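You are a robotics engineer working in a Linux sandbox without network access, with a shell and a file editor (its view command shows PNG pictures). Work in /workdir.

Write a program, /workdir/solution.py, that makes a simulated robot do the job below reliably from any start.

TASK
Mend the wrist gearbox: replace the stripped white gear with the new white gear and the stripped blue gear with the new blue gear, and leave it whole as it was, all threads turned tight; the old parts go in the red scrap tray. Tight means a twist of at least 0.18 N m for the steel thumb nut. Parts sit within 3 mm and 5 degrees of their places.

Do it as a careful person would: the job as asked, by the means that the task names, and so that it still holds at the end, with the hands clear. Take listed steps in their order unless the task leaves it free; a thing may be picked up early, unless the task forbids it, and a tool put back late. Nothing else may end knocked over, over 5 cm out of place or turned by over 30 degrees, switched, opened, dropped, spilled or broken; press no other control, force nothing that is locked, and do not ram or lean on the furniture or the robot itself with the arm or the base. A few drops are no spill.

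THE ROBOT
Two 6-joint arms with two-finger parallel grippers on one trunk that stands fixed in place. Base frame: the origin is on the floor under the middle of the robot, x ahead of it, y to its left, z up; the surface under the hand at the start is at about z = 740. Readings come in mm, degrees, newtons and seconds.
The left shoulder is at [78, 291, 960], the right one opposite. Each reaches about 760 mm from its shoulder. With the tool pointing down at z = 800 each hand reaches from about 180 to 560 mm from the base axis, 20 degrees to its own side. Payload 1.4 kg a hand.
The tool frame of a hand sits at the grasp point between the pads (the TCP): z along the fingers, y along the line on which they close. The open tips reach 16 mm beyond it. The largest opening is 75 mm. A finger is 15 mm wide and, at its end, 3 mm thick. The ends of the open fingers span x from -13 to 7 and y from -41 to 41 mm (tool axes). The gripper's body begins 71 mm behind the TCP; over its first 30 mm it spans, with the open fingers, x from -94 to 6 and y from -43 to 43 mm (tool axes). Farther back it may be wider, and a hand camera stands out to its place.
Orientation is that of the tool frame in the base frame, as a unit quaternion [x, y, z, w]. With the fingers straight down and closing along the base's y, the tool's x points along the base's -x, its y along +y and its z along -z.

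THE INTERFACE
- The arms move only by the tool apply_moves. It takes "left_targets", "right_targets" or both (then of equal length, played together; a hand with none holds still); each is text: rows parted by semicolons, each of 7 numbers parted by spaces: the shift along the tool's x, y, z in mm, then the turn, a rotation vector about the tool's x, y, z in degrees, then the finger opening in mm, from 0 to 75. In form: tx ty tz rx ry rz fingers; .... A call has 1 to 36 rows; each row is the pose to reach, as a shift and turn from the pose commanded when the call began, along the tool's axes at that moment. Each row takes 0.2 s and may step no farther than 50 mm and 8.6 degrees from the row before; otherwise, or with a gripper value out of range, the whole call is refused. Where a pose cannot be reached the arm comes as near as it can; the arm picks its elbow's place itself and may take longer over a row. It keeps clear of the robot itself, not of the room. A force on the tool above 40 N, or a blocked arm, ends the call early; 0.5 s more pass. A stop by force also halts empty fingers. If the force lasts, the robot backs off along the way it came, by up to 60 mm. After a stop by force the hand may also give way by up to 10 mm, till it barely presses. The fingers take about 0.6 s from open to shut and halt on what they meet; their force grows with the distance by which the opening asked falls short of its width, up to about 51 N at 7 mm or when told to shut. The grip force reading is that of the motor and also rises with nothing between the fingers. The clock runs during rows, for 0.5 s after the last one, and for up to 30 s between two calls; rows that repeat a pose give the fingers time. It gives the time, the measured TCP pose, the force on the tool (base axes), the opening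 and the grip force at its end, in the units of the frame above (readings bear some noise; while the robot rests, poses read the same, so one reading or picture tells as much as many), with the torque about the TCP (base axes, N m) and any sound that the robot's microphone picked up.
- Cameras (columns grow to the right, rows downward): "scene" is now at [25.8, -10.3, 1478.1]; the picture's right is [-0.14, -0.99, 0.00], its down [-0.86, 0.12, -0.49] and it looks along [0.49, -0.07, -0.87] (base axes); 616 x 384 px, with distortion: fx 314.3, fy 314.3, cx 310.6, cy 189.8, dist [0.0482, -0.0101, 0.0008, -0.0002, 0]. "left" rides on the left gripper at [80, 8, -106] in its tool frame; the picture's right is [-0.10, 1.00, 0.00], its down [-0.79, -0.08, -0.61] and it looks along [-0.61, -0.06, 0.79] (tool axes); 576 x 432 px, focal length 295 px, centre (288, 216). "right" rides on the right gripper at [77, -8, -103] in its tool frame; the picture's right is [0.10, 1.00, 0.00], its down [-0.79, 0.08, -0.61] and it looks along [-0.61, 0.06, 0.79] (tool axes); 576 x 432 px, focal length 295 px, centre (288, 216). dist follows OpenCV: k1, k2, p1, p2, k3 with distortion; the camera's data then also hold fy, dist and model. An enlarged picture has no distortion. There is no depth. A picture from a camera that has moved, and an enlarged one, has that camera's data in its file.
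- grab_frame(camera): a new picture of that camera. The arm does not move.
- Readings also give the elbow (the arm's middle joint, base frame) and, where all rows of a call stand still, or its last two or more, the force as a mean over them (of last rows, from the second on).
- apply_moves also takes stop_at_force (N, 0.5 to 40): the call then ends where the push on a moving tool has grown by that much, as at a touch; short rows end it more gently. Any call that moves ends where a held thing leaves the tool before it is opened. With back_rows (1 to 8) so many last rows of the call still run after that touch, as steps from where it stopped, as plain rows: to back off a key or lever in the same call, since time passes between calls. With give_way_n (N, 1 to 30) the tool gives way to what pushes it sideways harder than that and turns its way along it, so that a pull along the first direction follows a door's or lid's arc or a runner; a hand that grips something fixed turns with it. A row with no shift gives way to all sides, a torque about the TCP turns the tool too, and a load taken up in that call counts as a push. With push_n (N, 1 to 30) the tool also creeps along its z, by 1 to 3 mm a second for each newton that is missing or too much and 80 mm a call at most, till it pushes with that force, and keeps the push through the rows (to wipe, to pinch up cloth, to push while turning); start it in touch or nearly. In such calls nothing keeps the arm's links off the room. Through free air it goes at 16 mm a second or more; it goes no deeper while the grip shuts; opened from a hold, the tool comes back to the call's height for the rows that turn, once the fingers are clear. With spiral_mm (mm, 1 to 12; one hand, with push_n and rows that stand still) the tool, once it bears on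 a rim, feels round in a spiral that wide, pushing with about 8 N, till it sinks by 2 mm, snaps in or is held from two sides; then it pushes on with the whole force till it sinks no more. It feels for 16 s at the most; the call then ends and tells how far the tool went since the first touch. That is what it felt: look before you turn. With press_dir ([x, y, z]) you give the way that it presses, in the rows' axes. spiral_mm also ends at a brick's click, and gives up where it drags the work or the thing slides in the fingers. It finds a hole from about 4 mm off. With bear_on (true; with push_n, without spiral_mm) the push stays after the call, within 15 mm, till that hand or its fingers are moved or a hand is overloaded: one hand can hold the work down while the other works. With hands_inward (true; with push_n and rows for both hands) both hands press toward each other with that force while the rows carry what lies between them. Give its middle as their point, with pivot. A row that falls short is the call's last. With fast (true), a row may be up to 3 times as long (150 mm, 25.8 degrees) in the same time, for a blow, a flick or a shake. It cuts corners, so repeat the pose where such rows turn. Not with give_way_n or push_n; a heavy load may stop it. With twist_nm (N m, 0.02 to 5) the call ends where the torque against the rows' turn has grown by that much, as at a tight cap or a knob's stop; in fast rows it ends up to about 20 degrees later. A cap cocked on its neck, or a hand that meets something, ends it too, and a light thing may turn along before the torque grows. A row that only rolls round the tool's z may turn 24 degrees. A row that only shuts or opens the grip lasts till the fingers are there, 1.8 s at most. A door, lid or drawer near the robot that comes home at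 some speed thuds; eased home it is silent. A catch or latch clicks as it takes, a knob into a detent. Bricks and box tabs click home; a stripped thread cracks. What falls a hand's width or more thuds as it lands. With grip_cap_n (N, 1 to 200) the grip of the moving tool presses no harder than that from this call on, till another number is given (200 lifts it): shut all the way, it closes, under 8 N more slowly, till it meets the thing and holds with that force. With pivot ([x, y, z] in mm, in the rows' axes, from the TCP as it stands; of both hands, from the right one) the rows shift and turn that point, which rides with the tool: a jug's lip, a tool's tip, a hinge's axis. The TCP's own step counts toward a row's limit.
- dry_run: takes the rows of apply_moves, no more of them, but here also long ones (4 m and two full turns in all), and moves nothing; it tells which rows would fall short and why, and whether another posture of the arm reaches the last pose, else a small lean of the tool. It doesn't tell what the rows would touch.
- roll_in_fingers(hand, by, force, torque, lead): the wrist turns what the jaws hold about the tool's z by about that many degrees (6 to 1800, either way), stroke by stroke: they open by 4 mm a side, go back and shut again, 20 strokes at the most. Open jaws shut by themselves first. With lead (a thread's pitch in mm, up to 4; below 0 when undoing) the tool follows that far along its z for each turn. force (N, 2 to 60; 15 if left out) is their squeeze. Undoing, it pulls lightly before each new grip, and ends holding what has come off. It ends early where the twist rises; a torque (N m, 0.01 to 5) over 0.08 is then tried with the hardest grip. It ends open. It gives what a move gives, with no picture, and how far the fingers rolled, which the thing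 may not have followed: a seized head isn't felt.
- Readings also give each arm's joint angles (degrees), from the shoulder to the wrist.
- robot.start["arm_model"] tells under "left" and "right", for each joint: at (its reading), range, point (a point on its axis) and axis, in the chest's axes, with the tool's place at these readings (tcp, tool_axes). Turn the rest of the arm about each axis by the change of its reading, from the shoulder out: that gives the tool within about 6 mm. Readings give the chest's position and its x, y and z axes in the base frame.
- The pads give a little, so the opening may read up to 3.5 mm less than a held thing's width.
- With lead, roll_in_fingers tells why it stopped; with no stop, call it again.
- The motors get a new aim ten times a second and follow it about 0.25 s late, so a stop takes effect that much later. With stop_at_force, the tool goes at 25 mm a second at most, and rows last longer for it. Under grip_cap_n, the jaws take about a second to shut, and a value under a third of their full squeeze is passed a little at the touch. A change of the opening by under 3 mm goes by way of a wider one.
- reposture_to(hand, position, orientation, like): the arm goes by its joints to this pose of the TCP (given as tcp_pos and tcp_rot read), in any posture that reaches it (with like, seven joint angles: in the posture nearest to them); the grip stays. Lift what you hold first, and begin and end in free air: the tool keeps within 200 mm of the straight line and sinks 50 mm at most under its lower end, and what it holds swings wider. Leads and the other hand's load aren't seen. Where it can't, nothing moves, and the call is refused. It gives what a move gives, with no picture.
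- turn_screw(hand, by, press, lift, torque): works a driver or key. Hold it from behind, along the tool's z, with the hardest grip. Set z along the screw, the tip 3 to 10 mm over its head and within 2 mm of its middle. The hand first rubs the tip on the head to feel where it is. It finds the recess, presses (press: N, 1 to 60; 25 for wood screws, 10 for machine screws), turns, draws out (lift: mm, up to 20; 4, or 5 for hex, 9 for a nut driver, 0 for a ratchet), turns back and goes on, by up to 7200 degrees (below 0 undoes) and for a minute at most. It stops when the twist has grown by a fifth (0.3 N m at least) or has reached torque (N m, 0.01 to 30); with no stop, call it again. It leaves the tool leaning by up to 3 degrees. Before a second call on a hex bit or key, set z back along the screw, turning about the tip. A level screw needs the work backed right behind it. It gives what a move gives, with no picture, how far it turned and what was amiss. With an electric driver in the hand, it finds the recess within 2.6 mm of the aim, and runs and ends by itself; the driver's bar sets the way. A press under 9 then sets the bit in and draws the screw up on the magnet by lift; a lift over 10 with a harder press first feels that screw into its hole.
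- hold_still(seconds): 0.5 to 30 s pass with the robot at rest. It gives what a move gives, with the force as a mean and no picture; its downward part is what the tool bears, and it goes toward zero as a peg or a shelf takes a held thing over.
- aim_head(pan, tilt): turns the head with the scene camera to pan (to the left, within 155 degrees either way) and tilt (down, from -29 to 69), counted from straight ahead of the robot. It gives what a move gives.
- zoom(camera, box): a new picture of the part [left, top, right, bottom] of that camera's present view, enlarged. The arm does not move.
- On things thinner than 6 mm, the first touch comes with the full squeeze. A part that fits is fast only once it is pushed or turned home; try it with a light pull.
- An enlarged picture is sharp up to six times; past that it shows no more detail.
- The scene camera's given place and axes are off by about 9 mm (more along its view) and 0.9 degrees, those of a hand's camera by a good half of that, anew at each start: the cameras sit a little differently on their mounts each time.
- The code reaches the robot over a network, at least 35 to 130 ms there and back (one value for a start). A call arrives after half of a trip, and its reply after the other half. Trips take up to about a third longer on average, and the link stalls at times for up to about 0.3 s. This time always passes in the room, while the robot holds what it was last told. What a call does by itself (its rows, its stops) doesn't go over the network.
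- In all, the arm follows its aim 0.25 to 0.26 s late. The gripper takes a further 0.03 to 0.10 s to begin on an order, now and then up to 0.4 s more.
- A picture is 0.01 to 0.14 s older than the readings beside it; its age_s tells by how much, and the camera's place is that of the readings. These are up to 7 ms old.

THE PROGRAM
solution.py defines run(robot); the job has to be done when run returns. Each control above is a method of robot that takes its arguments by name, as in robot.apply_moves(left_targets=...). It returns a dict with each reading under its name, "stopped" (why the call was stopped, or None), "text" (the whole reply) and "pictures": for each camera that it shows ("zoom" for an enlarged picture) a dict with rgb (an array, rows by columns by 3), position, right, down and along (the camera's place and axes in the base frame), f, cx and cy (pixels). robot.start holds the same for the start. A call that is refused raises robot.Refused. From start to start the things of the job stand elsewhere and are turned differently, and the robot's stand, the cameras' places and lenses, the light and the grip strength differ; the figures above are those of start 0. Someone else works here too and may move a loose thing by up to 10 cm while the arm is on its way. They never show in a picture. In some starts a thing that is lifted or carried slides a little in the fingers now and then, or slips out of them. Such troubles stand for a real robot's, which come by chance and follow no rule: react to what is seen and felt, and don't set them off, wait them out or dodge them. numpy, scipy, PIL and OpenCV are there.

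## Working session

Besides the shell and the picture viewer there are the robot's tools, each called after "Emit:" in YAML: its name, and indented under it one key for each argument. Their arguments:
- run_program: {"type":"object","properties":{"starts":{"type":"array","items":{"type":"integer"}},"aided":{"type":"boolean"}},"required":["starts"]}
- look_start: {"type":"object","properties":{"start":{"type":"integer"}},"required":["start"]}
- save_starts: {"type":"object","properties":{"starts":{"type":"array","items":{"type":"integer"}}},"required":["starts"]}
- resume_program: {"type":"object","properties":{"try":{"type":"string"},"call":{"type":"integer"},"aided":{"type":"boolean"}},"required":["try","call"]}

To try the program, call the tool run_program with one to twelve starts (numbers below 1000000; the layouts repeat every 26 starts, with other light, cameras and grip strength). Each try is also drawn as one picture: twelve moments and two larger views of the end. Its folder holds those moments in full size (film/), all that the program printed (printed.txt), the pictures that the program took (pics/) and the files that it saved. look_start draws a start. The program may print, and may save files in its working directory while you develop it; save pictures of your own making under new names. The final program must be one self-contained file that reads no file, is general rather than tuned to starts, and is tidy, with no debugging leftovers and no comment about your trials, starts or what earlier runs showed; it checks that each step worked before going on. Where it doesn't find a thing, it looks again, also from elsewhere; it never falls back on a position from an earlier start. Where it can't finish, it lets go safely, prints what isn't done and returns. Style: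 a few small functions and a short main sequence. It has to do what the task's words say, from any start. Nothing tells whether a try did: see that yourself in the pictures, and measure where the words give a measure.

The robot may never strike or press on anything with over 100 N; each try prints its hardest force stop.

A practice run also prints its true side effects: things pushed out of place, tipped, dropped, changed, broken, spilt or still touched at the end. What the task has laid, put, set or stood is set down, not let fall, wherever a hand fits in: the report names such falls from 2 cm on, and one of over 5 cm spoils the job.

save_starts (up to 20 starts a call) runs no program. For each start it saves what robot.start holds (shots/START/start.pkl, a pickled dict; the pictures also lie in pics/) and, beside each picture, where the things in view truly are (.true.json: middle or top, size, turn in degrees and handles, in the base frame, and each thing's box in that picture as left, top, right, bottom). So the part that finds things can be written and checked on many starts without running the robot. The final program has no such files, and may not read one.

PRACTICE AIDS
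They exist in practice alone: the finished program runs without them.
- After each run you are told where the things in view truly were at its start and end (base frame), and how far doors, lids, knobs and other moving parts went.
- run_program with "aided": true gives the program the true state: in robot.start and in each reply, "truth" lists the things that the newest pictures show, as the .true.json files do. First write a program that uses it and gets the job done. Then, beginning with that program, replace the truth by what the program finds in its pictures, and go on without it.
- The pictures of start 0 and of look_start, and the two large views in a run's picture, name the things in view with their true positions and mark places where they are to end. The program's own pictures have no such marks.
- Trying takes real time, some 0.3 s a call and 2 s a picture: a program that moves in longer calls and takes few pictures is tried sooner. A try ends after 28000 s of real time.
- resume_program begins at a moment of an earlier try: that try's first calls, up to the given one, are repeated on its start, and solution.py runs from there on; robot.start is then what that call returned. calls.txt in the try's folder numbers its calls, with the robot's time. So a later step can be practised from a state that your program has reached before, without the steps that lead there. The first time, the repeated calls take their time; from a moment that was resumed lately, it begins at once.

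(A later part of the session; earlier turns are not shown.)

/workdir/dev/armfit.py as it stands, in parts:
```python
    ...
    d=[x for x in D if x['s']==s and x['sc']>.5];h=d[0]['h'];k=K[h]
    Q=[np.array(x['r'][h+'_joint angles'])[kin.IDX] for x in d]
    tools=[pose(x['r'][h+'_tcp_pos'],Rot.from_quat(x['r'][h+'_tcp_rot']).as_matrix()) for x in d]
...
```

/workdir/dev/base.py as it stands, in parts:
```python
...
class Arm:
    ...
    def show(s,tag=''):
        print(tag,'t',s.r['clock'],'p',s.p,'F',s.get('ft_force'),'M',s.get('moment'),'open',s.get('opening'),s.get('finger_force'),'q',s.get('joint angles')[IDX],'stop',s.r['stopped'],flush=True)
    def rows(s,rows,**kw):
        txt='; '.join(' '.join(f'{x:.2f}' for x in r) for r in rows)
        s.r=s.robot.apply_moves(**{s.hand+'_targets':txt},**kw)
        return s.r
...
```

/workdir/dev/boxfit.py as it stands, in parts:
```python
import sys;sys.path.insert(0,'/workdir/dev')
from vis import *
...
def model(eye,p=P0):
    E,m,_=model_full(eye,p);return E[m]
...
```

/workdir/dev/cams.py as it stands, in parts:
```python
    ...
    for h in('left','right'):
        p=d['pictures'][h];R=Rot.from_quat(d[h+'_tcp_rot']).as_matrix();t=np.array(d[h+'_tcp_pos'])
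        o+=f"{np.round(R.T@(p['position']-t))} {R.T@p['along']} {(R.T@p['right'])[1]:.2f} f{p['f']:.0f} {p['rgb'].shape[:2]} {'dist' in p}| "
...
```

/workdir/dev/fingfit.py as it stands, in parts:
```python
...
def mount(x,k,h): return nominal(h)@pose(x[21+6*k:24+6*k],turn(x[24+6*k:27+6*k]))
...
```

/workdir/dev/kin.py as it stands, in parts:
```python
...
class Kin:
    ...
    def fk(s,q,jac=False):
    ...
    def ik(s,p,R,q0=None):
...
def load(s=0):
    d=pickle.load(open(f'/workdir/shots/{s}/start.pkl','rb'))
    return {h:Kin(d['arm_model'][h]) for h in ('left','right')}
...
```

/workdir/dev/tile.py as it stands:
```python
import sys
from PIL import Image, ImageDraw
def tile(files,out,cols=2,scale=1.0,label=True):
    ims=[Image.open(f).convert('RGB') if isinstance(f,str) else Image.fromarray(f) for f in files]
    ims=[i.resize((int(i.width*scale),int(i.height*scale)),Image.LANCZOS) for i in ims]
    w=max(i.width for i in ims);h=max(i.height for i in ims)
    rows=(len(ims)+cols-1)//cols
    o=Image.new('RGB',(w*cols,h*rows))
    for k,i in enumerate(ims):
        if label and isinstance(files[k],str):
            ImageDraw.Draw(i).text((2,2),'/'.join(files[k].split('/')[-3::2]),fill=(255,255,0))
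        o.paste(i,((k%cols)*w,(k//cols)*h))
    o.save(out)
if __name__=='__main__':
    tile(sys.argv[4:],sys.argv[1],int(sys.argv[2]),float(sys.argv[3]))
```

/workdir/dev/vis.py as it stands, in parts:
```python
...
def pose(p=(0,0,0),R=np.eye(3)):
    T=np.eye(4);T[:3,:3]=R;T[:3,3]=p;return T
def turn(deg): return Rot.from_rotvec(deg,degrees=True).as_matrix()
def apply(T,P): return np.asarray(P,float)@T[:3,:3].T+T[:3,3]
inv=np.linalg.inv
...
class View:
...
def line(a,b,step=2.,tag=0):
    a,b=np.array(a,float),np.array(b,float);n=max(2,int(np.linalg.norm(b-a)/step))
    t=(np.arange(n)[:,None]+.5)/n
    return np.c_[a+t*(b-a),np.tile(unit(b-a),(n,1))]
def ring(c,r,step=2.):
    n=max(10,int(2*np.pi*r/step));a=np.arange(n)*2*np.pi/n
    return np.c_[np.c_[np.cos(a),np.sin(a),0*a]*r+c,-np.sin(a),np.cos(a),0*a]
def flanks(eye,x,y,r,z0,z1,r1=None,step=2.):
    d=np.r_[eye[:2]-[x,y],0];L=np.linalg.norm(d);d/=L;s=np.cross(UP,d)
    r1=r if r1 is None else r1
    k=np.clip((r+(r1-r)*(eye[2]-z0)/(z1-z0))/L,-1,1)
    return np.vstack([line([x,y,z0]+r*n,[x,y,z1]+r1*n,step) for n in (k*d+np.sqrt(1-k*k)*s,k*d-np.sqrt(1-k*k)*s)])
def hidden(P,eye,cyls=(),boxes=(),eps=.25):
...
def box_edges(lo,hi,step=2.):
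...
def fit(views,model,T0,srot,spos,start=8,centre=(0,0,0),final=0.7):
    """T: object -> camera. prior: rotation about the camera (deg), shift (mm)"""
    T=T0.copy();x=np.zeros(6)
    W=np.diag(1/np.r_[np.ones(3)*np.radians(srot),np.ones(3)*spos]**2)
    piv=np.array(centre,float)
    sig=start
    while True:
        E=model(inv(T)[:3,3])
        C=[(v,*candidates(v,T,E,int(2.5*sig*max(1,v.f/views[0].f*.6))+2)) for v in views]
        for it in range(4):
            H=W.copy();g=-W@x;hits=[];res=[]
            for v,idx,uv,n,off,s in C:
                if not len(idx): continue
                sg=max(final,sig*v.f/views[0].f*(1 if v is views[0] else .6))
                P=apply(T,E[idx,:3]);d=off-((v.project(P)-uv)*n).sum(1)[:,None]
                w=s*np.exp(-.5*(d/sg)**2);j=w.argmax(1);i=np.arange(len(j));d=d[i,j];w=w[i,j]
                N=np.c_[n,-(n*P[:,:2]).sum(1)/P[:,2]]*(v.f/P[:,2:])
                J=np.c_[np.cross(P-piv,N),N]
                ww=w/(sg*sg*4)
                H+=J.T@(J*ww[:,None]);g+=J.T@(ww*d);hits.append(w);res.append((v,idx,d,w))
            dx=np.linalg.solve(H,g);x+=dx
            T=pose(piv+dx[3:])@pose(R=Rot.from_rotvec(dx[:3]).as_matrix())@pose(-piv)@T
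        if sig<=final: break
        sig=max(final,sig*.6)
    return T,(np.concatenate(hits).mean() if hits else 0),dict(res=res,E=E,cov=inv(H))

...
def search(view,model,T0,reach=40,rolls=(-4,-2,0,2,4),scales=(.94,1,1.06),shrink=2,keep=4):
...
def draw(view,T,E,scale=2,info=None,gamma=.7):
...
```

```bash
cd /workdir; cat > dev/hand.py <<'E'
import numpy as np, cv2, pickle, os
from scipy.spatial.transform import Rotation as Rot
from vis import *
import kin
np.set_printoptions(precision=1,suppress=True,linewidth=200)
LOG=open('log.txt','a')
def log(*a): print(*a,file=LOG,flush=True)
IDX=kin.IDX
DOWN=np.diag([-1.,1,-1])
def rotvec(R): return Rot.from_matrix(R).as_rotvec(degrees=True)
def aim(p,yaw,tilt):
    "pose of the tool whose finger ends are at p"
    return pose(p,turn([0,0,yaw])@turn([0,-tilt,0])@DOWN)@pose((0,0,-16))
def nudge(T,d): return pose(T[:3,3]+d[:3],turn(d[3:])@T[:3,:3])
def gap(A,B): return np.r_[A[:3,3]-B[:3,3],rotvec(A[:3,:3]@B[:3,:3].T)]
def about(p,deg): return pose(p)@pose(R=turn(deg))@pose(-np.asarray(p,float))
FV=np.array([[5.7,0,16],[-5.2,.05,16.1],[-19.6,.15,-.1],[-45,2,-29],[5.9,3.05,15],[6,7.67,-11],[6.2,16.6,-32.7]])
def finger_model(g):
    E=np.vstack([line(FV[a],FV[b],1.5) for a,b in((0,1),(1,2),(2,3),(4,5),(5,6))]+[line(FV[0]+[0,.2,0],FV[0]+[0,1,0],.2)])
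    E[:,1]+=g/2
    return np.vstack([E,E*[1,-1,1,1,-1,1]])
def finger_boxes(g): return
def behind_fingers(P,eye,g):
    "P, eye in tool frame"
    h=np.zeros(len(P),bool)
    pr=lambda Q:((Q-eye)@np.array([[0,1,0],[-.79,0,-.61]]).T/((Q-eye)@[-.61,0,.79]).clip(1)[:,None]).astype(np.float32)
    uv=pr(P)
    from scipy.spatial import Delaunay
    for s in(-1,1):
        for V in (np.vstack([FV[[0,1,2,4,5]]+[0,-.7,1],FV[[4,5]]+[0,1,1]]),np.vstack([FV[[2,3,5,6]]+[0,-.7,0],FV[[5,6]]+[0,1.5,0],[[6,34,-62],[-70,0,-62]]])):
            h|=Delaunay(pr((V+[0,g/2,0])*[1,s,1])).find_simplex(uv)>=0
    return h|(uv[:,1]>.5)
SD=np.r_[[.7,1,1,2,2,2.5],[15,15,8,.3,.3,1],[.4]*3,[.5,.5,.5],[.13,.05,.05,.1,.12,.15]]
class Hand:
    def __init__(s,robot,name):
        s.robot=robot;s.name=name;s.side=1 if name=='left' else -1;s.kin=kin.load()[name]
        s.r=robot.start;s.cmd=s.read();s.grip=75
        k=s.side
        s.mount=pose([79.5,7.6*k,-105.3],Rot.from_matrix(np.array([[-.0965*k,.9953,0],[-.787,-.0765*k,-.612],[-.609,-.059*k,.791]]).T).as_matrix())
        s.x=np.zeros(len(SD));s.P=np.diag(SD**2);s.qlook=s.q()
    def __getstate__(s): return {k:v for k,v in s.__dict__.items() if k not in('robot',)}
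    def get(s,k): return np.array(s.r[s.name+'_'+k])
    def q(s): return s.get('joint angles')[IDX]
    def read(s): return pose(s.get('tcp_pos'),Rot.from_quat(s.get('tcp_rot')).as_matrix())
    def show(s,tag=''):
        T=s.now();log(f"{tag:14s} t {s.r['clock']:.0f} tip",apply(T,[0,0,16]),'lag',gap(s.read(),s.cmd)[:3],'F',s.get('ft_force'),'Mz',s.get('moment')[2],'open',s.get('opening'),s.get('finger_force'),'|',s.r['stopped'] or '',*[f'{k}: {v}' for k,v in s.r.items() if 'sound' in k or 'heard' in k])
    def sens(s,q):
        p,R,J,_=s.kin.fk(q,True);Jd=np.vstack([J[:3]*np.pi/180,J[3:]])
        B=np.eye(6);B[:3,3:]=np.cross(np.eye(3),p-[490,0,800]).T*np.pi/180
        return np.hstack([Jd,B,np.zeros((6,3)),Jd[:,1:4]*(-J[2,1:4]/300),Jd])
    def now(s): return nudge(s.read(),s.sens(s.q())@s.x)
    def camera(s): return s.now()@s.mount@pose(R=turn(s.x[12:15]))
    def to_read(s,T):
        q,_=s.kin.ik(T[:3,3],T[:3,:3],s.q())
        C=nudge(T,-s.sens(q)@s.x)
        q,_=s.kin.ik(C[:3,3],C[:3,:3],q)
        return nudge(T,-s.sens(q)@s.x)
    def play(s,cmds,grips,**kw):
        rows=[]
        for C,g in zip(cmds,grips):
            D=inv(s.cmd)@C;rows.append(' '.join(f'{v:.2f}' for v in [*D[:3,3],*rotvec(D[:3,:3]),g]))
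        s.r=s.robot.apply_moves(**{s.name+'_targets':';'.join(rows)},**kw)
        s.cmd=s.read() if s.r['stopped'] else cmds[-1];s.grip=grips[-1]
        return s.r['stopped']
    def line_to(s,C,step=30,rest=0,grip=None,**kw):
        d=gap(C,s.cmd);n=int(max(1,np.ceil(np.linalg.norm(d[:3])/step),np.ceil(np.linalg.norm(d[3:])/8)))
        cm=[nudge(s.cmd,d*min(1,k/n)) for k in range(1,n+1+rest)]
        return s.play(cm,[s.grip if grip is None else grip]*len(cm),**kw)
    def go(s,T,**kw): return s.line_to(s.to_read(T),**kw)
    def shift(s,d,**kw): return s.line_to(nudge(s.cmd,np.r_[d,0,0,0][:6]),**kw)
    def repost(s,T):
        s.r=s.robot.reposture_to(hand=s.name,position=list(map(float,T[:3,3])),orientation=list(Rot.from_matrix(T[:3,:3]).as_quat()));s.cmd=T
    def wide(s): 
        r=s.robot.grab_frame(camera=s.name);s.truth=r.get('truth');return View(r['pictures'][s.name])
    def zoom(s,P,mag):
        c=apply(inv(s.camera()),P);half=np.array([288,216])/mag
        uv=np.clip(c[:2]/c[2]*295.2+[288,216],half,[576,432]-half)
        r=s.robot.zoom(camera=s.name,box=[int(v) for v in np.r_[uv-half,uv+half]]);s.truth=r.get('truth')
        return View(r['pictures']['zoom'])
    def calibrate(s):
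        s.shift([0,0,0],grip=50,rest=2)
        v=s.zoom(apply(s.now(),[0,0,0]),2.5);E=finger_model(s.get('opening'));m=lambda eye:E
        c=[fit([v],m,T,.4,8,6,apply(T,[0,0,0]),.8) for T in search(v,m,inv(s.mount),70,(0,),(.9,.95,1,1.05,1.1),keep=2)]
        T=max(c,key=lambda c:c[1])[0]
        T,sc,info=fit([v],m,pose(T[:3,3],inv(s.mount)[:3,:3]),.4,8,6,T[:3,3],.8)
        log('fingers',round(sc,2),gap(inv(T),s.mount));s.mount=inv(T)
    def masked(s,model,obj):
        K=inv(s.now())@obj;g=s.get('opening')
        def m(eye):
            E=model(eye);return E[~behind_fingers(apply(K,E[:,:3]),s.mount[:3,3],g)]
        return m
    def locate(s,model,G,zoom=None,tag=None):
        "look at the gearbox and update the arm's error model"
        q=s.q();a=np.exp(-np.abs(q-s.qlook)/.3-.3);s.qlook=q
        A=np.r_[np.ones(18),a];s.x*=A;s.P=s.P*np.outer(A,A)+np.diag(SD**2*(1-A**2))
        vs=[s.wide()]+([s.zoom(*zoom)] if zoom else [])
        C=s.camera();T0=inv(C)@G;Rc=C[:3,:3].T
        # sensitivity of the object's pose in the camera frame (rot about the camera in rad, shift)
        S=s.sens(q);S[:3]+=np.cross(S[3:].T,C[:3,3]-s.now()[:3,3]).T*np.pi/180
        Hm=-np.vstack([Rc@S[3:]*np.pi/180,Rc@S[:3]]);Hm[:3,12:15]=-np.eye(3)*np.pi/180
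        floor=np.diag(np.r_[[np.radians(.08)]*3,[.2]*3]**2)
        cov=Hm@s.P@Hm.T+floor
        m=s.masked(model,G)
        c=apply(T0,[0,0,70]);Jp=np.c_[np.cross(np.eye(3),c).T,np.eye(3)];spread=np.sqrt(np.trace((Jp@cov@Jp.T)[:2,:2]))*295/c[2]
        if spread>6:
            cand=[]
            for T in search(vs[0],m,T0,int(min(70,12+2.5*spread)),keep=3):
                for a in(-4,-2,0,2,4):
                    cand.append(fit(vs[:1],m,T@about((0,0,80),[0,a,0]),3,8,3))
            T=max(cand,key=lambda c:c[1])[0];T,sc,info=fit(vs,m,T,3,8,1.5)
            D=T@inv(T0);z=np.r_[np.radians(rotvec(D[:3,:3])),D[:3,3]];Rn=info['cov']*9+floor
            Kg=s.P@Hm.T@inv(Hm@s.P@Hm.T+Rn)
        else:
            T,sc,info=fit(vs,m,T0,cov*4,None,max(2,spread))
            D=T@inv(T0);z=np.r_[np.radians(rotvec(D[:3,:3])),D[:3,3]];Rn=info['cov']*4+floor*.25
            Kg=s.P@Hm.T@inv(Hm@s.P@Hm.T+Rn)
        before=s.now()
        if sc>.4: s.x+=Kg@z;s.P-=Kg@Hm@s.P
        log('  locate',tag,'spread %.1f score %.2f'%(spread,sc),'moved',gap(s.now(),before),'left',gap(G@inv(T),s.camera()))
        if tag: cv2.imwrite(f'dbg_{tag}.png',draw(vs[-1],T,info['E'],1.5,info)[...,::-1])
        s.views=vs
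        return sc
def save(name,*objs): pickle.dump(objs,open(name+'.pkl','wb'))
def restore(robot,path):
    objs=pickle.load(open(path,'rb'))
    for o in objs:
        if isinstance(o,Hand): o.robot=robot;o.r=robot.start if 'clock' in robot.start else o.r
    return objs
E
python3 - <<'E'
s=open('/workdir/dev/vis.py').read()
s=s.replace("W=np.diag(1/np.r_[np.ones(3)*np.radians(srot),np.ones(3)*spos]**2)","W=inv(srot) if spos is None else np.diag(1/np.r_[np.ones(3)*np.radians(srot),np.ones(3)*spos]**2)")
open('/workdir/dev/vis.py','w').write(s)
E
cat > dev/model.py <<'E'
from vis import *
def box_model(bar=True,nuts=(-1,1)):
    def m(eye):
        E=[];cyl=[];boxes=[((-27,-101,2),(29,101,39))]
        if bar:
            B=((-14.9,-101.9,80),(14.9,101.9,88));E+=[box_edges(*B,3)];boxes+=[B]
            E+=[ring((0,y,88),3.5) for y in(-31.5,0,31.5)]
        for s in(-1,1):
            y=88*s
            if s in nuts:
                E+=[ring((0,y,103),12.95),ring((0,y,92.7),12.95),ring((0,y,103),3.1)];cyl+=[(0,y,12.95,92.7,103)]
            E+=[flanks(eye,0,y,7,40,80),line((-10,s*123.7,5.5),(10,s*123.7,5.5)),ring((0,s*114,8.5),4.55)]
            cyl+=[(0,y,7,40,80)]
        L=[(-30.4,10.2,6),(-30.4,-71,6),(-30.4,-71,26.3),(-30.4,10.2,26.3)]
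        if eye[0]<-70: E+=[line(L[i-1],L[i],2.5) for i in range(4)]
        E=np.vstack(E)
        return E[~hidden(E[:,:3],eye,cyl,boxes)]
    return m
E
cat > solution.py <<'E'
import sys,os,time
sys.path.insert(0,'/workdir/dev')
from hand import *
from model import *
def nuts(H): return [(t['centre'],t['yaw'],t['tilt']) for t in H.truth if 'nut' in t['name']]
def run(robot):
    L=Hand(robot,'left');R=Hand(robot,'right')
    gy=[t for t in robot.start['truth'] if t['name']=='bearing bar'][0]['centre'][1]
    G=pose([490,gy,740])
    for A in(L,R): A.repost(pose([250,450*A.side,950],DOWN))
    H=L if gy>0 else R
    H.go(aim([400,330*H.side,890],0,-15));H.calibrate()
    m=box_model()
    for k,(p,yaw,tilt) in enumerate([((440,0,890),0,15),((470,-50,875),-30,25),((470,50,875),30,22),((480,70,870),-60,22),((485,88,860),-20,22)]):
        H.go(aim([p[0],gy+p[1]*H.side,p[2]],yaw*H.side,tilt),rest=1,grip=44)
        H.locate(m,G,(apply(G,[0,p[1]*H.side*.7,70]),1.8),f'a{k}')
    log(H.x)
    N=apply(G,[0,88*H.side,94.5]);mid=-20*H.side
    H.go(aim(N+[0,0,14],mid-50,22),rest=1);H.locate(m,G,(N,2),'b');H.show('above')
    H.go(aim(N,mid-50,22),rest=1,step=5);H.locate(m,G,(N,2),'c');H.show('at')
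    save('s1',H,G,N,mid)
    for k in range(6):
        H.shift([0,0,0],grip=0);H.show('shut')
        if k==0: log(H.r['text'])
        cm=[H.to_read(aim(N,mid-50+a,22)) for a in np.linspace(0,100,14)[1:]]
        H.play(cm,[0]*len(cm));H.show('turned')
        if k==0: log(H.r['text'])
        H.shift([0,0,4],stop_at_force=8);H.show('pull')
        H.zoom(N,3);log(nuts(H))
        H.go(aim(N,mid+50,22),grip=38);H.show('open')
        cm=[H.to_read(aim(N,mid+50-a,22)) for a in np.linspace(0,100,14)[1:]]
        H.play(cm,[38]*len(cm));H.show('back')
E
```

```text
(no output)
```

Emit:
run_program:
  starts: [0]
  aided: true

```text
start 0: the program ran to its end; ended at 86 s after 62 calls; force stops 0; side effects: none; picture: runs/010_start0/film.png
truly, at the start (base frame, mm): white gear middle [495.0, 230.0, 759.0], turned -79.0 degrees; blue gear middle [401.0, 212.0, 755.0], turned -150.0 degrees; brass gear middle [490.0, 18.0, 809.0], turned -90.0 degrees; bearing bar middle [490.0, 50.0, 824.0], turned -90.0 degrees; steel thumb nut middle [490.0, 138.0, 835.0], turned -90.0 degrees; steel thumb nut middle [490.0, -38.0, 835.0], turned -90.0 degrees; stripped white gear middle [490.0, 82.0, 800.0], turned -90.0 degrees; stripped blue gear middle [490.0, 50.0, 804.0], turned -90.0 degrees; red scrap tray top [490.0, -240.0, 744.0], turned -90.0 degrees; red scrap tray middle [490.0, -240.0, 754.0], turned -90.0 degrees; leaflet middle [683.0, 128.0, 873.0], turned -99.0 degrees
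truly, at the end (base frame, mm): white gear middle [495.0, 230.0, 759.0], turned -79.0 degrees; blue gear middle [401.0, 212.0, 755.0], turned -150.0 degrees; brass gear middle [490.0, 18.0, 809.0], turned -90.0 degrees; bearing bar middle [490.0, 50.0, 824.0], turned -90.0 degrees; steel thumb nut middle [490.0, 138.0, 837.0], turned 149.0 degrees; steel thumb nut middle [490.0, -38.0, 835.0], turned -90.0 degrees; stripped white gear middle [490.0, 82.0, 800.0], turned -90.0 degrees; stripped blue gear middle [490.0, 50.0, 804.0], turned -90.0 degrees; red scrap tray top [490.0, -240.0, 744.0], turned -90.0 degrees; leaflet middle [683.0, 128.0, 873.0], turned -99.0 degrees; red scrap tray middle [490.0, -240.0, 754.0], turned -90.0 degrees
```

```bash
cd /workdir; R=runs/010_start0; grep -v -E '^(right_|chest|head|left_(tcp|joint |elbow|ft|mom|open|finger)|clock)' $R/log.txt | cut -c1-190; python3 dev/tile.py dev/t.png 2 0.9 $R/dbg_a0.png $R/dbg_a3.png $R/dbg_c.png $(ls $R/pics/*zoom.png | tail -1)
```

```text
fingers 0.97 [-0.3 -3.4  7.6  0.3  0.   0. ]
  locate a0 spread 35.3 score 0.70 moved [-2.7  3.9 -1.8 -1.1  2.   0.3] left [ 0.1  0.1  0.  -0.   0.  -0. ]
  locate a1 spread 5.5 score 0.76 moved [ 1.2  3.1 -0.5  0.2 -0.1  0. ] left [ 0.1  0.4 -0.1 -0.1 -0.  -0.1]
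  locate a2 spread 3.6 score 0.70 moved [-0.2 -2.1  0.7 -0.  -0.4 -0.1] left [-0.4 -0.5 -0.4  0.1 -0.2  0.1]
  locate a3 spread 3.1 score 0.77 moved [ 0.2 -0.2  0.3 -0.4  0.2  0. ] left [-0.1  0.4 -0.1 -0.1 -0.  -0. ]
  locate a4 spread 2.6 score 0.76 moved [ 0.2  1.2  0.7 -0.  -0.   0.2] left [-0.3  0.   0.1 -0.  -0.   0. ]
[-0.3  0.2  0.4 -0.2 -2.5  0.1  2.8  8.   4.9  0.2 -0.2  0.3  0.  -0.  -0.1  0.2  0.2  0.2 -0.1 -0.  -0.   0.  -0.   0.1]
  locate b spread 2.2 score 0.81 moved [ 0.2 -0.8  0.5 -0.  -0.  -0.1] left [ 0.2 -0.1  0.2  0.   0.1  0. ]
above          t 24 tip [489.7 136.2 848.6] lag [-0.3 -0.4 -0.1] F [0.4 0.1 1.5] Mz 0.06 open 43.9 0.0 | 
  locate c spread 1.9 score 0.82 moved [ 0.2 -0.6  0.3 -0.  -0.1 -0.1] left [ 0.1  0.   0.  -0.   0.  -0. ]
at             t 26 tip [489.6 138.4 835.9] lag [-0.5  0.7  1.4] F [0.1 0.2 0.8] Mz 0.03 open 43.9 0.2 | 
shut           t 27 tip [489.4 138.1 835.7] lag [-0.6  0.4  1.2] F [ 0.7 -0.3  1.7] Mz -0.01 open 24.5 51.4 | 
left_mean force: [1.45, -0.36, 1.56]
left joints allow a turn about the tool's z of: [60.0, -170.0]
turned         t 30 tip [489.1 138.4 835.8] lag [-0.9  0.4  1.3] F [-6.4  3.4  1.3] Mz -0.02 open 24.5 51.6 | 
left joints allow a turn about the tool's z of: [180.0, -60.0]
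pull           t 31 tip [489.2 137.7 836.4] lag [0. 0. 0.] F [ 1.5 -1.1  0.9] Mz 0.0 open 24.5 51.0 | stopped in row 1 (left hand): the force on the tool changed by as much as was asked; the
[([490.0, 138.0, 836.0], 10.0, 0), ([490.0, -38.0, 835.0], -90.0, 0)]
open           t 32 tip [490.2 138.4 835. ] lag [0.2 0.4 0.5] F [-1.6  0.2  1.2] Mz -0.01 open 38.3 0.0 | 
back           t 36 tip [490.9 137.4 835.2] lag [ 0.8 -0.6  0.7] F [ 4.2 -0.1 -0.2] Mz 0.04 open 38.3 0.1 | 
shut           t 36 tip [489.9 137.9 834.3] lag [-0.1 -0.1 -0.3] F [-4.7  0.5 -0.2] Mz 0.03 open 24.5 51.6 | 
turned         t 40 tip [489.5 137.8 834.6] lag [-0.5 -0.1  0.1] F [-4.5  1.8 -0.5] Mz -0.06 open 24.5 51.4 | 
pull           t 41 tip [489.5 137.4 835. ] lag [0. 0. 0.] F [-0.7  1.  -1.5] Mz -0.02 open 24.5 50.8 | stopped in row 1 (left hand): the force on the tool changed by as much as was asked; t
[([490.0, 138.0, 836.0], 109.0, 0), ([490.0, -38.0, 835.0], -90.0, 0)]
open           t 42 tip [490.3 139.2 834.3] lag [ 0.2  1.  -0.2] F [-5.7  2.7  0.6] Mz 0.03 open 38.3 0.0 | 
back           t 45 tip [492.4 138.4 834.7] lag [2.3 0.3 0.3] F [-4.8  1.5 -0.1] Mz 0.04 open 38.3 0.0 | 
shut           t 46 tip [489.9 137.7 834.6] lag [-0.1 -0.4  0.1] F [-6.   0.4  0.9] Mz 0.0 open 24.8 50.9 | 
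turned         t 49 tip [489.5 137.7 835.2] lag [-0.5 -0.3  0.7] F [-2.   0.9  0.4] Mz -0.06 open 24.8 51.3 | 
pull           t 51 tip [489.8 138.2 835.6] lag [0. 0. 0.] F [ 2.8 -1.6  0.6] Mz 0.05 open 24.8 50.8 | stopped in row 1 (left hand): the force on the tool changed by as much as was asked; th
[([490.0, 138.0, 836.0], -152.0, 0), ([490.0, -38.0, 835.0], -90.0, 0)]
open           t 52 tip [491.2 138.  835.8] lag [ 1.2 -0.1  1.3] F [-2.   1.4  0.2] Mz -0.02 open 37.8 0.1 | 
back           t 55 tip [491.7 138.3 835.1] lag [1.6 0.1 0.7] F [-3.9  0.5 -1. ] Mz -0.02 open 37.8 0.1 | 
shut           t 56 tip [490.1 137.6 835.6] lag [ 0.1 -0.5  1.1] F [-4.6  0.1  0.2] Mz 0.0 open 24.7 51.4 | 
turned         t 60 tip [490.  138.  835.3] lag [ 0.1 -0.1  0.8] F [-7.3  3.9  2. ] Mz -0.07 open 24.5 51.1 | 
pull           t 60 tip [489.8 137.9 836.8] lag [-0.2 -0.2 -1.7] F [ 5.5 -1.9 -2.3] Mz -0.07 open 24.5 51.4 | 
[([490.0, 138.0, 837.0], -51.0, 0), ([490.0, -38.0, 835.0], -90.0, 0)]
open           t 62 tip [490.9 137.7 835.1] lag [ 0.9 -0.5  0.6] F [ 1.5 -0.6  1. ] Mz -0.03 open 38.5 0.0 | 
back           t 65 tip [491.8 138.2 835.7] lag [1.7 0.  1.3] F [-4.5 -0.1 -0.7] Mz 0.02 open 38.5 0.1 | 
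shut           t 66 tip [490.1 137.4 836.1] lag [-0.  -0.7  1.7] F [ 4.7 -2.1  2.6] Mz 0.02 open 24.5 50.9 | 
turned         t 70 tip [489.4 137.8 835.8] lag [-0.6 -0.3  1.3] F [-0.6  0.3  3.3] Mz -0.06 open 24.5 51.4 | 
pull           t 71 tip [490.4 138.4 836.3] lag [0. 0. 0.] F [-3.3  0.8 -1.7] Mz 0.05 open 24.5 50.9 | stopped in row 1 (left hand): the force on the tool changed by as much as was asked; th
[([490.0, 138.0, 837.0], 48.0, 0), ([490.0, -38.0, 835.0], -90.0, 0)]
open           t 72 tip [490.7 137.7 835.3] lag [ 0.7 -0.5  0.8] F [ 0.7 -0.1 -0.9] Mz -0.03 open 38.3 0.0 | 
back           t 75 tip [491.3 137.5 836.2] lag [ 1.2 -0.6  1.8] F [ 1.1 -0.5 -1. ] Mz 0.07 open 38.3 0.1 | 
shut           t 77 tip [489.8 137.  835.7] lag [-0.2 -1.1  1.2] F [ 2.8 -1.4  1.2] Mz -0.02 open 24.8 51.1 | 
turned         t 80 tip [489.6 137.6 835.6] lag [-0.4 -0.4  1.1] F [-6.5  3.1 -0.6] Mz -0.06 open 24.8 51.6 | 
pull           t 81 tip [489.5 137.3 836.4] lag [0. 0. 0.] F [-3.9  3.3 -3.5] Mz 0.01 open 24.8 50.7 | stopped in row 1 (left hand): the force on the tool changed by as much as was asked; th
[([490.0, 138.0, 837.0], 148.0, 0), ([490.0, -38.0, 835.0], -90.0, 0)]
open           t 82 tip [491.6 138.  835.8] lag [ 1.5 -0.1  1.3] F [-2.3  1.6  0.2] Mz 0.03 open 37.8 0.1 | 
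back           t 86 tip [492.1 138.5 834.9] lag [2.  0.4 0.5] F [-4.7  2.  -0.1] Mz 0.02 open 37.8 0.0 | 
```

View /workdir/dev/t.png

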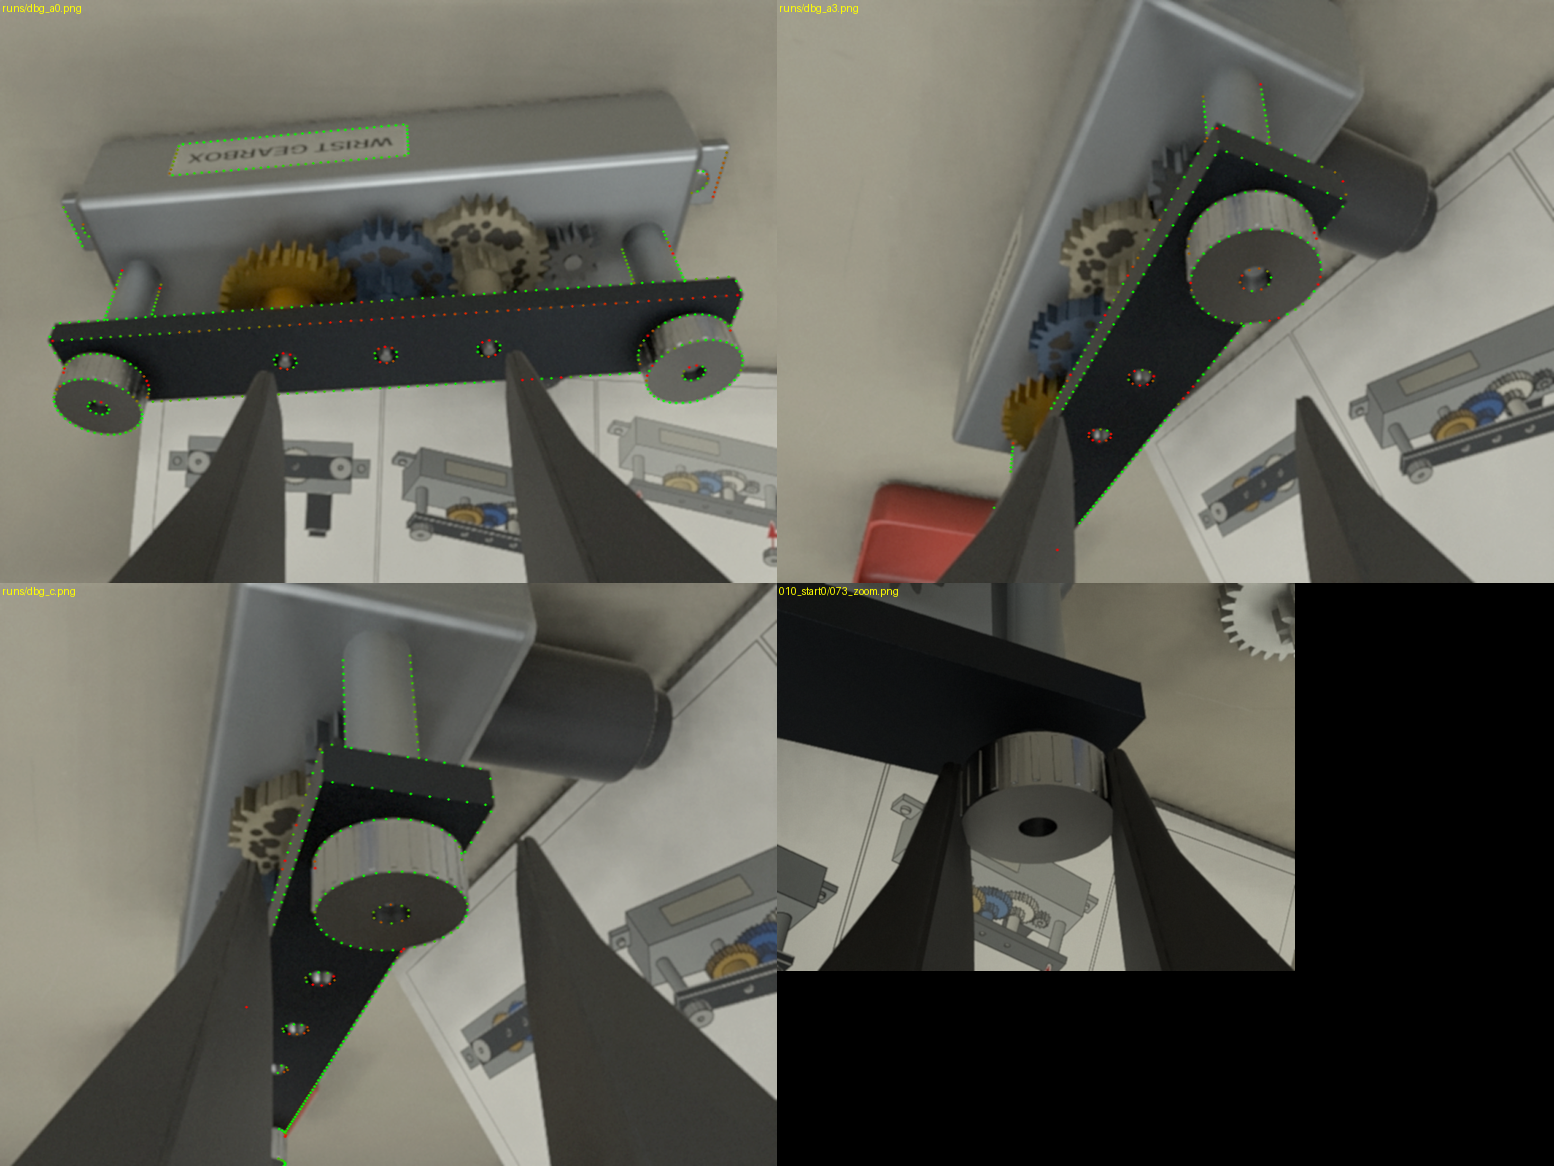

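```bash
cd /workdir; tail -3 runs/010_start0/calls.txt; grep -m1 'stopped in row' runs/010_start0/log.txt | cut -c110-; cat > solution.py <<'E'
import sys,os,time
sys.path.insert(0,'/workdir/dev')
from hand import *
from model import *
def nuts(H): return [(t['centre'],t['yaw'],t['tilt']) for t in H.truth if 'nut' in t['name']][:1]
def run(robot):
    H,G,N,mid=restore(robot,'/workdir/runs/010_start0/s1.pkl')
    H.cmd=H.to_read(aim(N,mid-50,22));H.grip=38
    for k in range(6,40):
        t=time.time()
        N=apply(G,[0,88,94.5+k*100/360])
        cm=[H.to_read(aim(N+[0,0,a/360],mid-50+a,22)) for a in np.linspace(0,100,14)]
        H.play(cm,[0]*len(cm));H.show('turned')
        H.shift([0,0,6],stop_at_force=8);H.show('pull')
        if not H.r['stopped']:
            H.zoom(N,3);log(k,nuts(H));save('s2',H,G,N,mid);H.shift([0,0,14]);H.zoom(N,3);H.wide();break
        cm=[H.to_read(aim(N,mid+50-a,22)) for a in (0,25,50,75,100,100)]
        H.play(cm,[40]*len(cm),fast=True);H.show('back')
        log(time.time()-t)
        if k%3==0: H.zoom(N,3);log(k,nuts(H))
E
```

```text
60 81.1 s zoom
61 82.5 s apply_moves
62 85.7 s apply_moves
 in row 1 (left hand): the force on the tool changed by as much as was asked; the commanded pose now lies on the row's line, as far along as the tool got
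```

Emit:
resume_program:
  try: "runs/010_start0"
  call: 62
  aided: true

```text
start 0: the program ran to its end; ended at 192 s after 56 calls; force stops 0; side effects: gear nut0 is still touched; picture: runs/011_start0/film.png
truly, at the start (base frame, mm): white gear middle [495.0, 230.0, 759.0], turned -79.0 degrees; blue gear middle [401.0, 212.0, 755.0], turned -150.0 degrees; brass gear middle [490.0, 18.0, 809.0], turned -90.0 degrees; bearing bar middle [490.0, 50.0, 824.0], turned -90.0 degrees; steel thumb nut middle [490.0, 138.0, 835.0], turned -90.0 degrees; steel thumb nut middle [490.0, -38.0, 835.0], turned -90.0 degrees; stripped white gear middle [490.0, 82.0, 800.0], turned -90.0 degrees; stripped blue gear middle [490.0, 50.0, 804.0], turned -90.0 degrees; red scrap tray top [490.0, -240.0, 744.0], turned -90.0 degrees; red scrap tray middle [490.0, -240.0, 754.0], turned -90.0 degrees; leaflet middle [683.0, 128.0, 873.0], turned -99.0 degrees
truly, at the end (base frame, mm): white gear middle [495.0, 230.0, 759.0], turned -79.0 degrees; blue gear middle [401.0, 212.0, 755.0], turned -150.0 degrees; brass gear middle [490.0, 18.0, 809.0], turned -90.0 degrees; bearing bar middle [490.0, 50.0, 824.0], turned -90.0 degrees; steel thumb nut middle [491.0, 138.0, 860.0], turned -54.0 degrees; steel thumb nut middle [490.0, -38.0, 835.0], turned -90.0 degrees; stripped white gear middle [490.0, 82.0, 800.0], turned -90.0 degrees; stripped blue gear middle [490.0, 50.0, 804.0], turned -90.0 degrees; red scrap tray top [490.0, -240.0, 744.0], turned -90.0 degrees; leaflet middle [683.0, 128.0, 873.0], turned -99.0 degrees; red scrap tray middle [490.0, -240.0, 754.0], turned -90.0 degrees
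```

```bash
cd /workdir; R=runs/011_start0; cut -c1-125 $R/log.txt | tail -32; python3 dev/tile.py dev/t.png 3 1 $(ls $R/pics/*.png | tail -3)
```

```text
pull           t 144 tip [490.7 137.8 839.6] lag [0. 0. 0.] F [-0.7  1.7  1.2] Mz 0.01 open 24.7 50.6 | stopped in row 1 (lef
back           t 146 tip [490.9 136.9 840.2] lag [ 0.8 -1.   1.8] F [ 0.9 -0.4  1.5] Mz 0.0 open 39.8 0.1 | 
8.297008514404297
turned         t 150 tip [488.9 136.9 839.1] lag [-1.  -1.   0.1] F [-6.5  3.9 -3.8] Mz -0.13 open 24.8 50.6 | 
pull           t 151 tip [489.2 137.8 839.8] lag [0. 0. 0.] F [ 3.4 -2.3 -0.3] Mz 0.05 open 24.7 51.0 | stopped in row 1 (lef
back           t 153 tip [491.8 137.6 838.7] lag [ 1.6 -0.5  0.2] F [-3.2  0.   0.8] Mz 0.03 open 39.8 0.1 | 
9.815151453018188
15 [([490.0, 138.0, 840.0], 67.0, 0)]
turned         t 156 tip [489.9 138.3 839.4] lag [-0.2  0.3  0.1] F [ 2.5 -1.9  2. ] Mz -0.09 open 24.3 50.7 | 
pull           t 158 tip [489.7 138.2 839.3] lag [0. 0. 0.] F [-5.1  2.5 -0.3] Mz 0.0 open 24.3 51.4 | stopped in row 1 (left
back           t 159 tip [493.  138.3 841. ] lag [2.8 0.3 2.1] F [-2.6  0.1 -1. ] Mz 0.06 open 40.3 0.0 | 
10.229650735855103
turned         t 163 tip [490.1 137.9 840.8] lag [ 0.  -0.1  1.4] F [-7.9  3.6  0.4] Mz -0.05 open 24.7 51.4 | 
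pull           t 164 tip [490.3 137.8 841.6] lag [0. 0. 0.] F [ 5.6 -2.3  2.2] Mz 0.0 open 24.7 51.2 | stopped in row 1 (left
back           t 166 tip [491.4 136.6 840.4] lag [ 1.2 -1.4  1.3] F [ 4.1 -0.6  0.2] Mz 0.04 open 39.8 0.1 | 
8.264516115188599
turned         t 170 tip [490.  137.7 840.7] lag [ 0.  -0.3  1. ] F [ 1.6 -0.8  1.2] Mz -0.08 open 24.7 51.3 | 
pull           t 171 tip [490.2 138.  840.7] lag [0. 0. 0.] F [-4.9  2.9 -2.7] Mz -0.03 open 24.7 50.7 | stopped in row 1 (le
back           t 172 tip [493.  136.9 840.1] lag [ 2.7 -1.1  0.7] F [-3.4  0.8  0.3] Mz -0.03 open 39.8 0.1 | 
8.900346040725708
18 [([490.0, 138.0, 841.0], 6.0, 0)]
turned         t 176 tip [490.4 138.3 840.3] lag [0.3 0.3 0.2] F [-3.3  1.6 -0.8] Mz -0.06 open 24.3 51.4 | 
pull           t 177 tip [490.6 138.5 840.6] lag [0. 0. 0.] F [-2.5  0.7 -1.1] Mz 0.0 open 24.3 51.2 | stopped in row 1 (left
back           t 179 tip [492.  137.7 840. ] lag [ 1.7 -0.3  0.2] F [-2.9  0.5  0.7] Mz 0.02 open 40.3 0.1 | 
9.460233449935913
turned         t 183 tip [490.1 137.6 840.7] lag [ 0.  -0.4  0.4] F [ 3.7 -2.7  0.4] Mz -0.05 open 24.7 51.0 | 
pull           t 184 tip [490.  137.7 840.3] lag [0. 0. 0.] F [-3.7  2.  -1.5] Mz -0.01 open 24.7 50.8 | stopped in row 1 (le
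back           t 186 tip [492.3 137.3 840.9] lag [ 2.  -0.7  0.9] F [-2.3  0.2 -0.1] Mz 0.03 open 39.8 0.0 | 
8.34442400932312
turned         t 190 tip [490.4 137.8 841.5] lag [ 0.3 -0.2  0.9] F [-4.2  2.4 -0.8] Mz 0.0 open 24.7 51.2 | 
pull           t 190 tip [490.  137.9 845.6] lag [-0.1 -0.  -1. ] F [ 0.6 -0.4 -0.8] Mz -0.04 open 24.7 51.4 | 
21 [([490.0, 138.0, 846.0], -54.0, 0)]
```

View /workdir/dev/t.png

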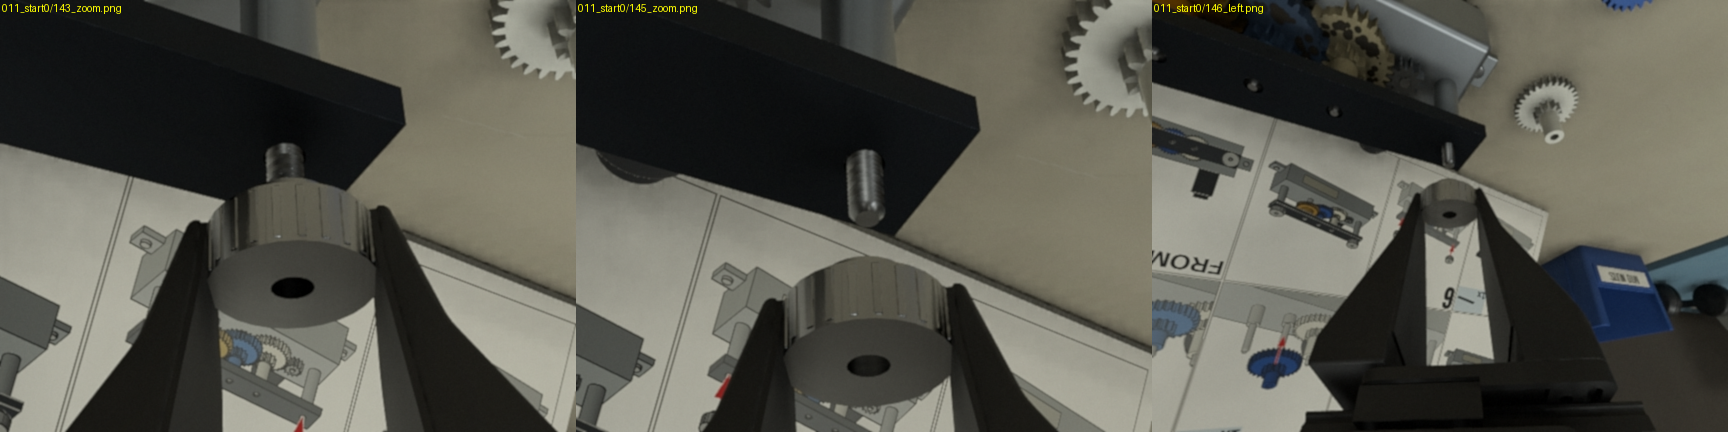

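```bash
cd /workdir; tail -1 runs/011_start0/calls.txt; cat > solution.py <<'E'
import sys,os,time
sys.path.insert(0,'/workdir/dev')
from hand import *
from model import *
def tr(H,n): return [(t['centre'],t['yaw'],t['tilt']) for t in H.truth if n in t['name'] and 'centre' in t]
def setdown(H,p,yaw,tilt,op,h=880):
    H.go(aim([p[0],p[1],h],yaw,tilt));H.go(aim(np.array(p)+[0,0,8],yaw,tilt));H.show('over')
    H.shift([0,0,-14],stop_at_force=8,step=3);H.show('touch')
    H.shift([0,0,0],grip=op);H.shift([0,0,25]);H.wide();H.zoom(p,3);H.go(aim([p[0],p[1],h],yaw,tilt))
def run(robot):
    H,G,N,mid=restore(robot,'/workdir/runs/011_start0/s2.pkl')
    H.cmd=H.read()
    shots=[]
    def shoot(tag,poses):
        for p,yaw,tilt in poses:
            H.go(aim(apply(G,p),yaw,tilt),rest=1,grip=60)
            v=[H.wide(),H.zoom(apply(G,[0,p[1],70]),2.5)]
            shots.append((tag,inv(H.camera())@G,[dict(rgb=a.rgb,f=a.f,cx=a.c[0]+.5,cy=a.c[1]+.5) for a in v],inv(H.now())@G,H.mount))
        pickle.dump(shots,open('shots.pkl','wb'))
    H.shift([0,0,20])
    setdown(H,[390,130,740+6.5],-20,22,44);log(tr(H,'nut'))
    m=box_model(nuts=(-1,))
    N=apply(G,[0,-88,94.5]);t=28;y0,y1=-90,10
    H.go(aim(N+[0,0,40],-40,t));H.locate(m,G,(N,2),'a')
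    H.go(aim(N+[0,0,14],y0,t),rest=1);H.locate(m,G,(N,2),'b');H.show('above')
    H.go(aim(N,y0,t),rest=1,step=5);H.show('at')
    a=0
    while a<2600:
        t0=time.time()
        cm=[H.to_read(aim(N+[0,0,(a+b)/360],y0+b,t)) for b in np.r_[0,np.linspace(0,100,7),100]]
        H.play(cm,[0]*len(cm),fast=True);H.show('turned');a+=100
        if a>=2000:
            H.shift([0,0,8],stop_at_force=10);H.show('pull')
            if not H.r['stopped']: break
        cm=[H.to_read(aim(N+[0,0,a/360],y1-b,t)) for b in (0,25,50,75,100)]
        H.play(cm,[40]*len(cm),fast=True);log(time.time()-t0)
    H.shift([0,0,30]);log(a)
    setdown(H,[390,80,740+6.5],-20,22,44);log(tr(H,'nut'))
    m=box_model(nuts=())
    B=apply(G,[0,0,80.5])
    H.go(aim(B+[0,0,50],-90,20),grip=50);H.locate(m,G,(B,2),'c')
    H.go(aim(B+[0,0,14],-90,20),rest=1);H.locate(m,G,(B,2),'d');H.show('above')
    H.go(aim(B,-90,20),rest=1,step=5);H.show('at')
    H.shift([0,0,0],grip=0);H.show('shut');save('s3',H,G)
    for k in range(4):
        H.shift([0,0,7],stop_at_force=20,step=4);H.show('lift');H.wide();log(tr(H,'bar'))
    H.shift([0,0,20]);H.wide()
    setdown(H,[340,50,741],-90,20,50);log(tr(H,'bar'))
    P=[((-20,0,130),0,22),((0,60,120),-30,22),((0,-40,120),-30,25),((0,31,110),20,22),((0,0,115),-90,20),((-40,0,150),-60,15)]
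    shoot('gears',P);save('s4',H,G)
    for name,y,z,op,dest in(('brass',-31.5,69,40,[430,-70,750]),('stripped blue',0,69,24,[400,-130,760]),('stripped white',31.5,66,24,[340,-130,765])):
        B=apply(G,[0,y,z])
        H.go(aim(B+[0,0,30],-20,22),grip=op);H.go(aim(B,-20,22),step=5,rest=1);H.show('at');H.zoom(B,3)
        H.shift([0,0,0],grip=0);H.show('shut')
        for k in range(3):
            H.shift([0,0,15],stop_at_force=20,step=5);H.show('lift')
        H.zoom(apply(H.now(),[0,0,20]),2.5);log(tr(H,name))
        H.shift([0,0,25])
        setdown(H,dest,-40,22,op);log(tr(H,name))
    shoot('bare',P+[((0,88,115),-20,22),((0,-88,115),-30,26),((0,31,125),0,22)]);save('s5',H,G)
E
```

```text
118 191.6 s grab_frame
```

Emit:
resume_program:
  try: "runs/011_start0"
  call: 118
  aided: true

```text
start 0: the program ran to its end; ended at 431 s after 193 calls; force stops 0; side effects: none; picture: runs/012_start0/film.png
truly, at the start (base frame, mm): white gear middle [495.0, 230.0, 759.0], turned -79.0 degrees; blue gear middle [401.0, 212.0, 755.0], turned -150.0 degrees; brass gear middle [490.0, 18.0, 809.0], turned -90.0 degrees; bearing bar middle [490.0, 50.0, 824.0], turned -90.0 degrees; steel thumb nut middle [490.0, 138.0, 835.0], turned -90.0 degrees; steel thumb nut middle [490.0, -38.0, 835.0], turned -90.0 degrees; stripped white gear middle [490.0, 82.0, 800.0], turned -90.0 degrees; stripped blue gear middle [490.0, 50.0, 804.0], turned -90.0 degrees; red scrap tray top [490.0, -240.0, 744.0], turned -90.0 degrees; red scrap tray middle [490.0, -240.0, 754.0], turned -90.0 degrees; leaflet middle [683.0, 128.0, 873.0], turned -99.0 degrees
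truly, at the end (base frame, mm): white gear middle [495.0, 230.0, 759.0], turned -79.0 degrees; blue gear middle [401.0, 212.0, 755.0], turned -150.0 degrees; brass gear middle [429.0, -67.0, 750.0], turned -111.0 degrees; bearing bar middle [340.0, 51.0, 744.0], turned -90.0 degrees; steel thumb nut middle [388.0, 128.0, 747.0], turned -104.0 degrees; steel thumb nut middle [392.0, 82.0, 747.0], turned -96.0 degrees; stripped white gear middle [341.0, -129.0, 759.0], turned -110.0 degrees; stripped blue gear middle [398.0, -128.0, 755.0], turned -108.0 degrees; red scrap tray top [490.0, -240.0, 744.0], turned -90.0 degrees; leaflet middle [683.0, 128.0, 873.0], turned -99.0 degrees; red scrap tray middle [490.0, -240.0, 754.0], turned -90.0 degrees
```

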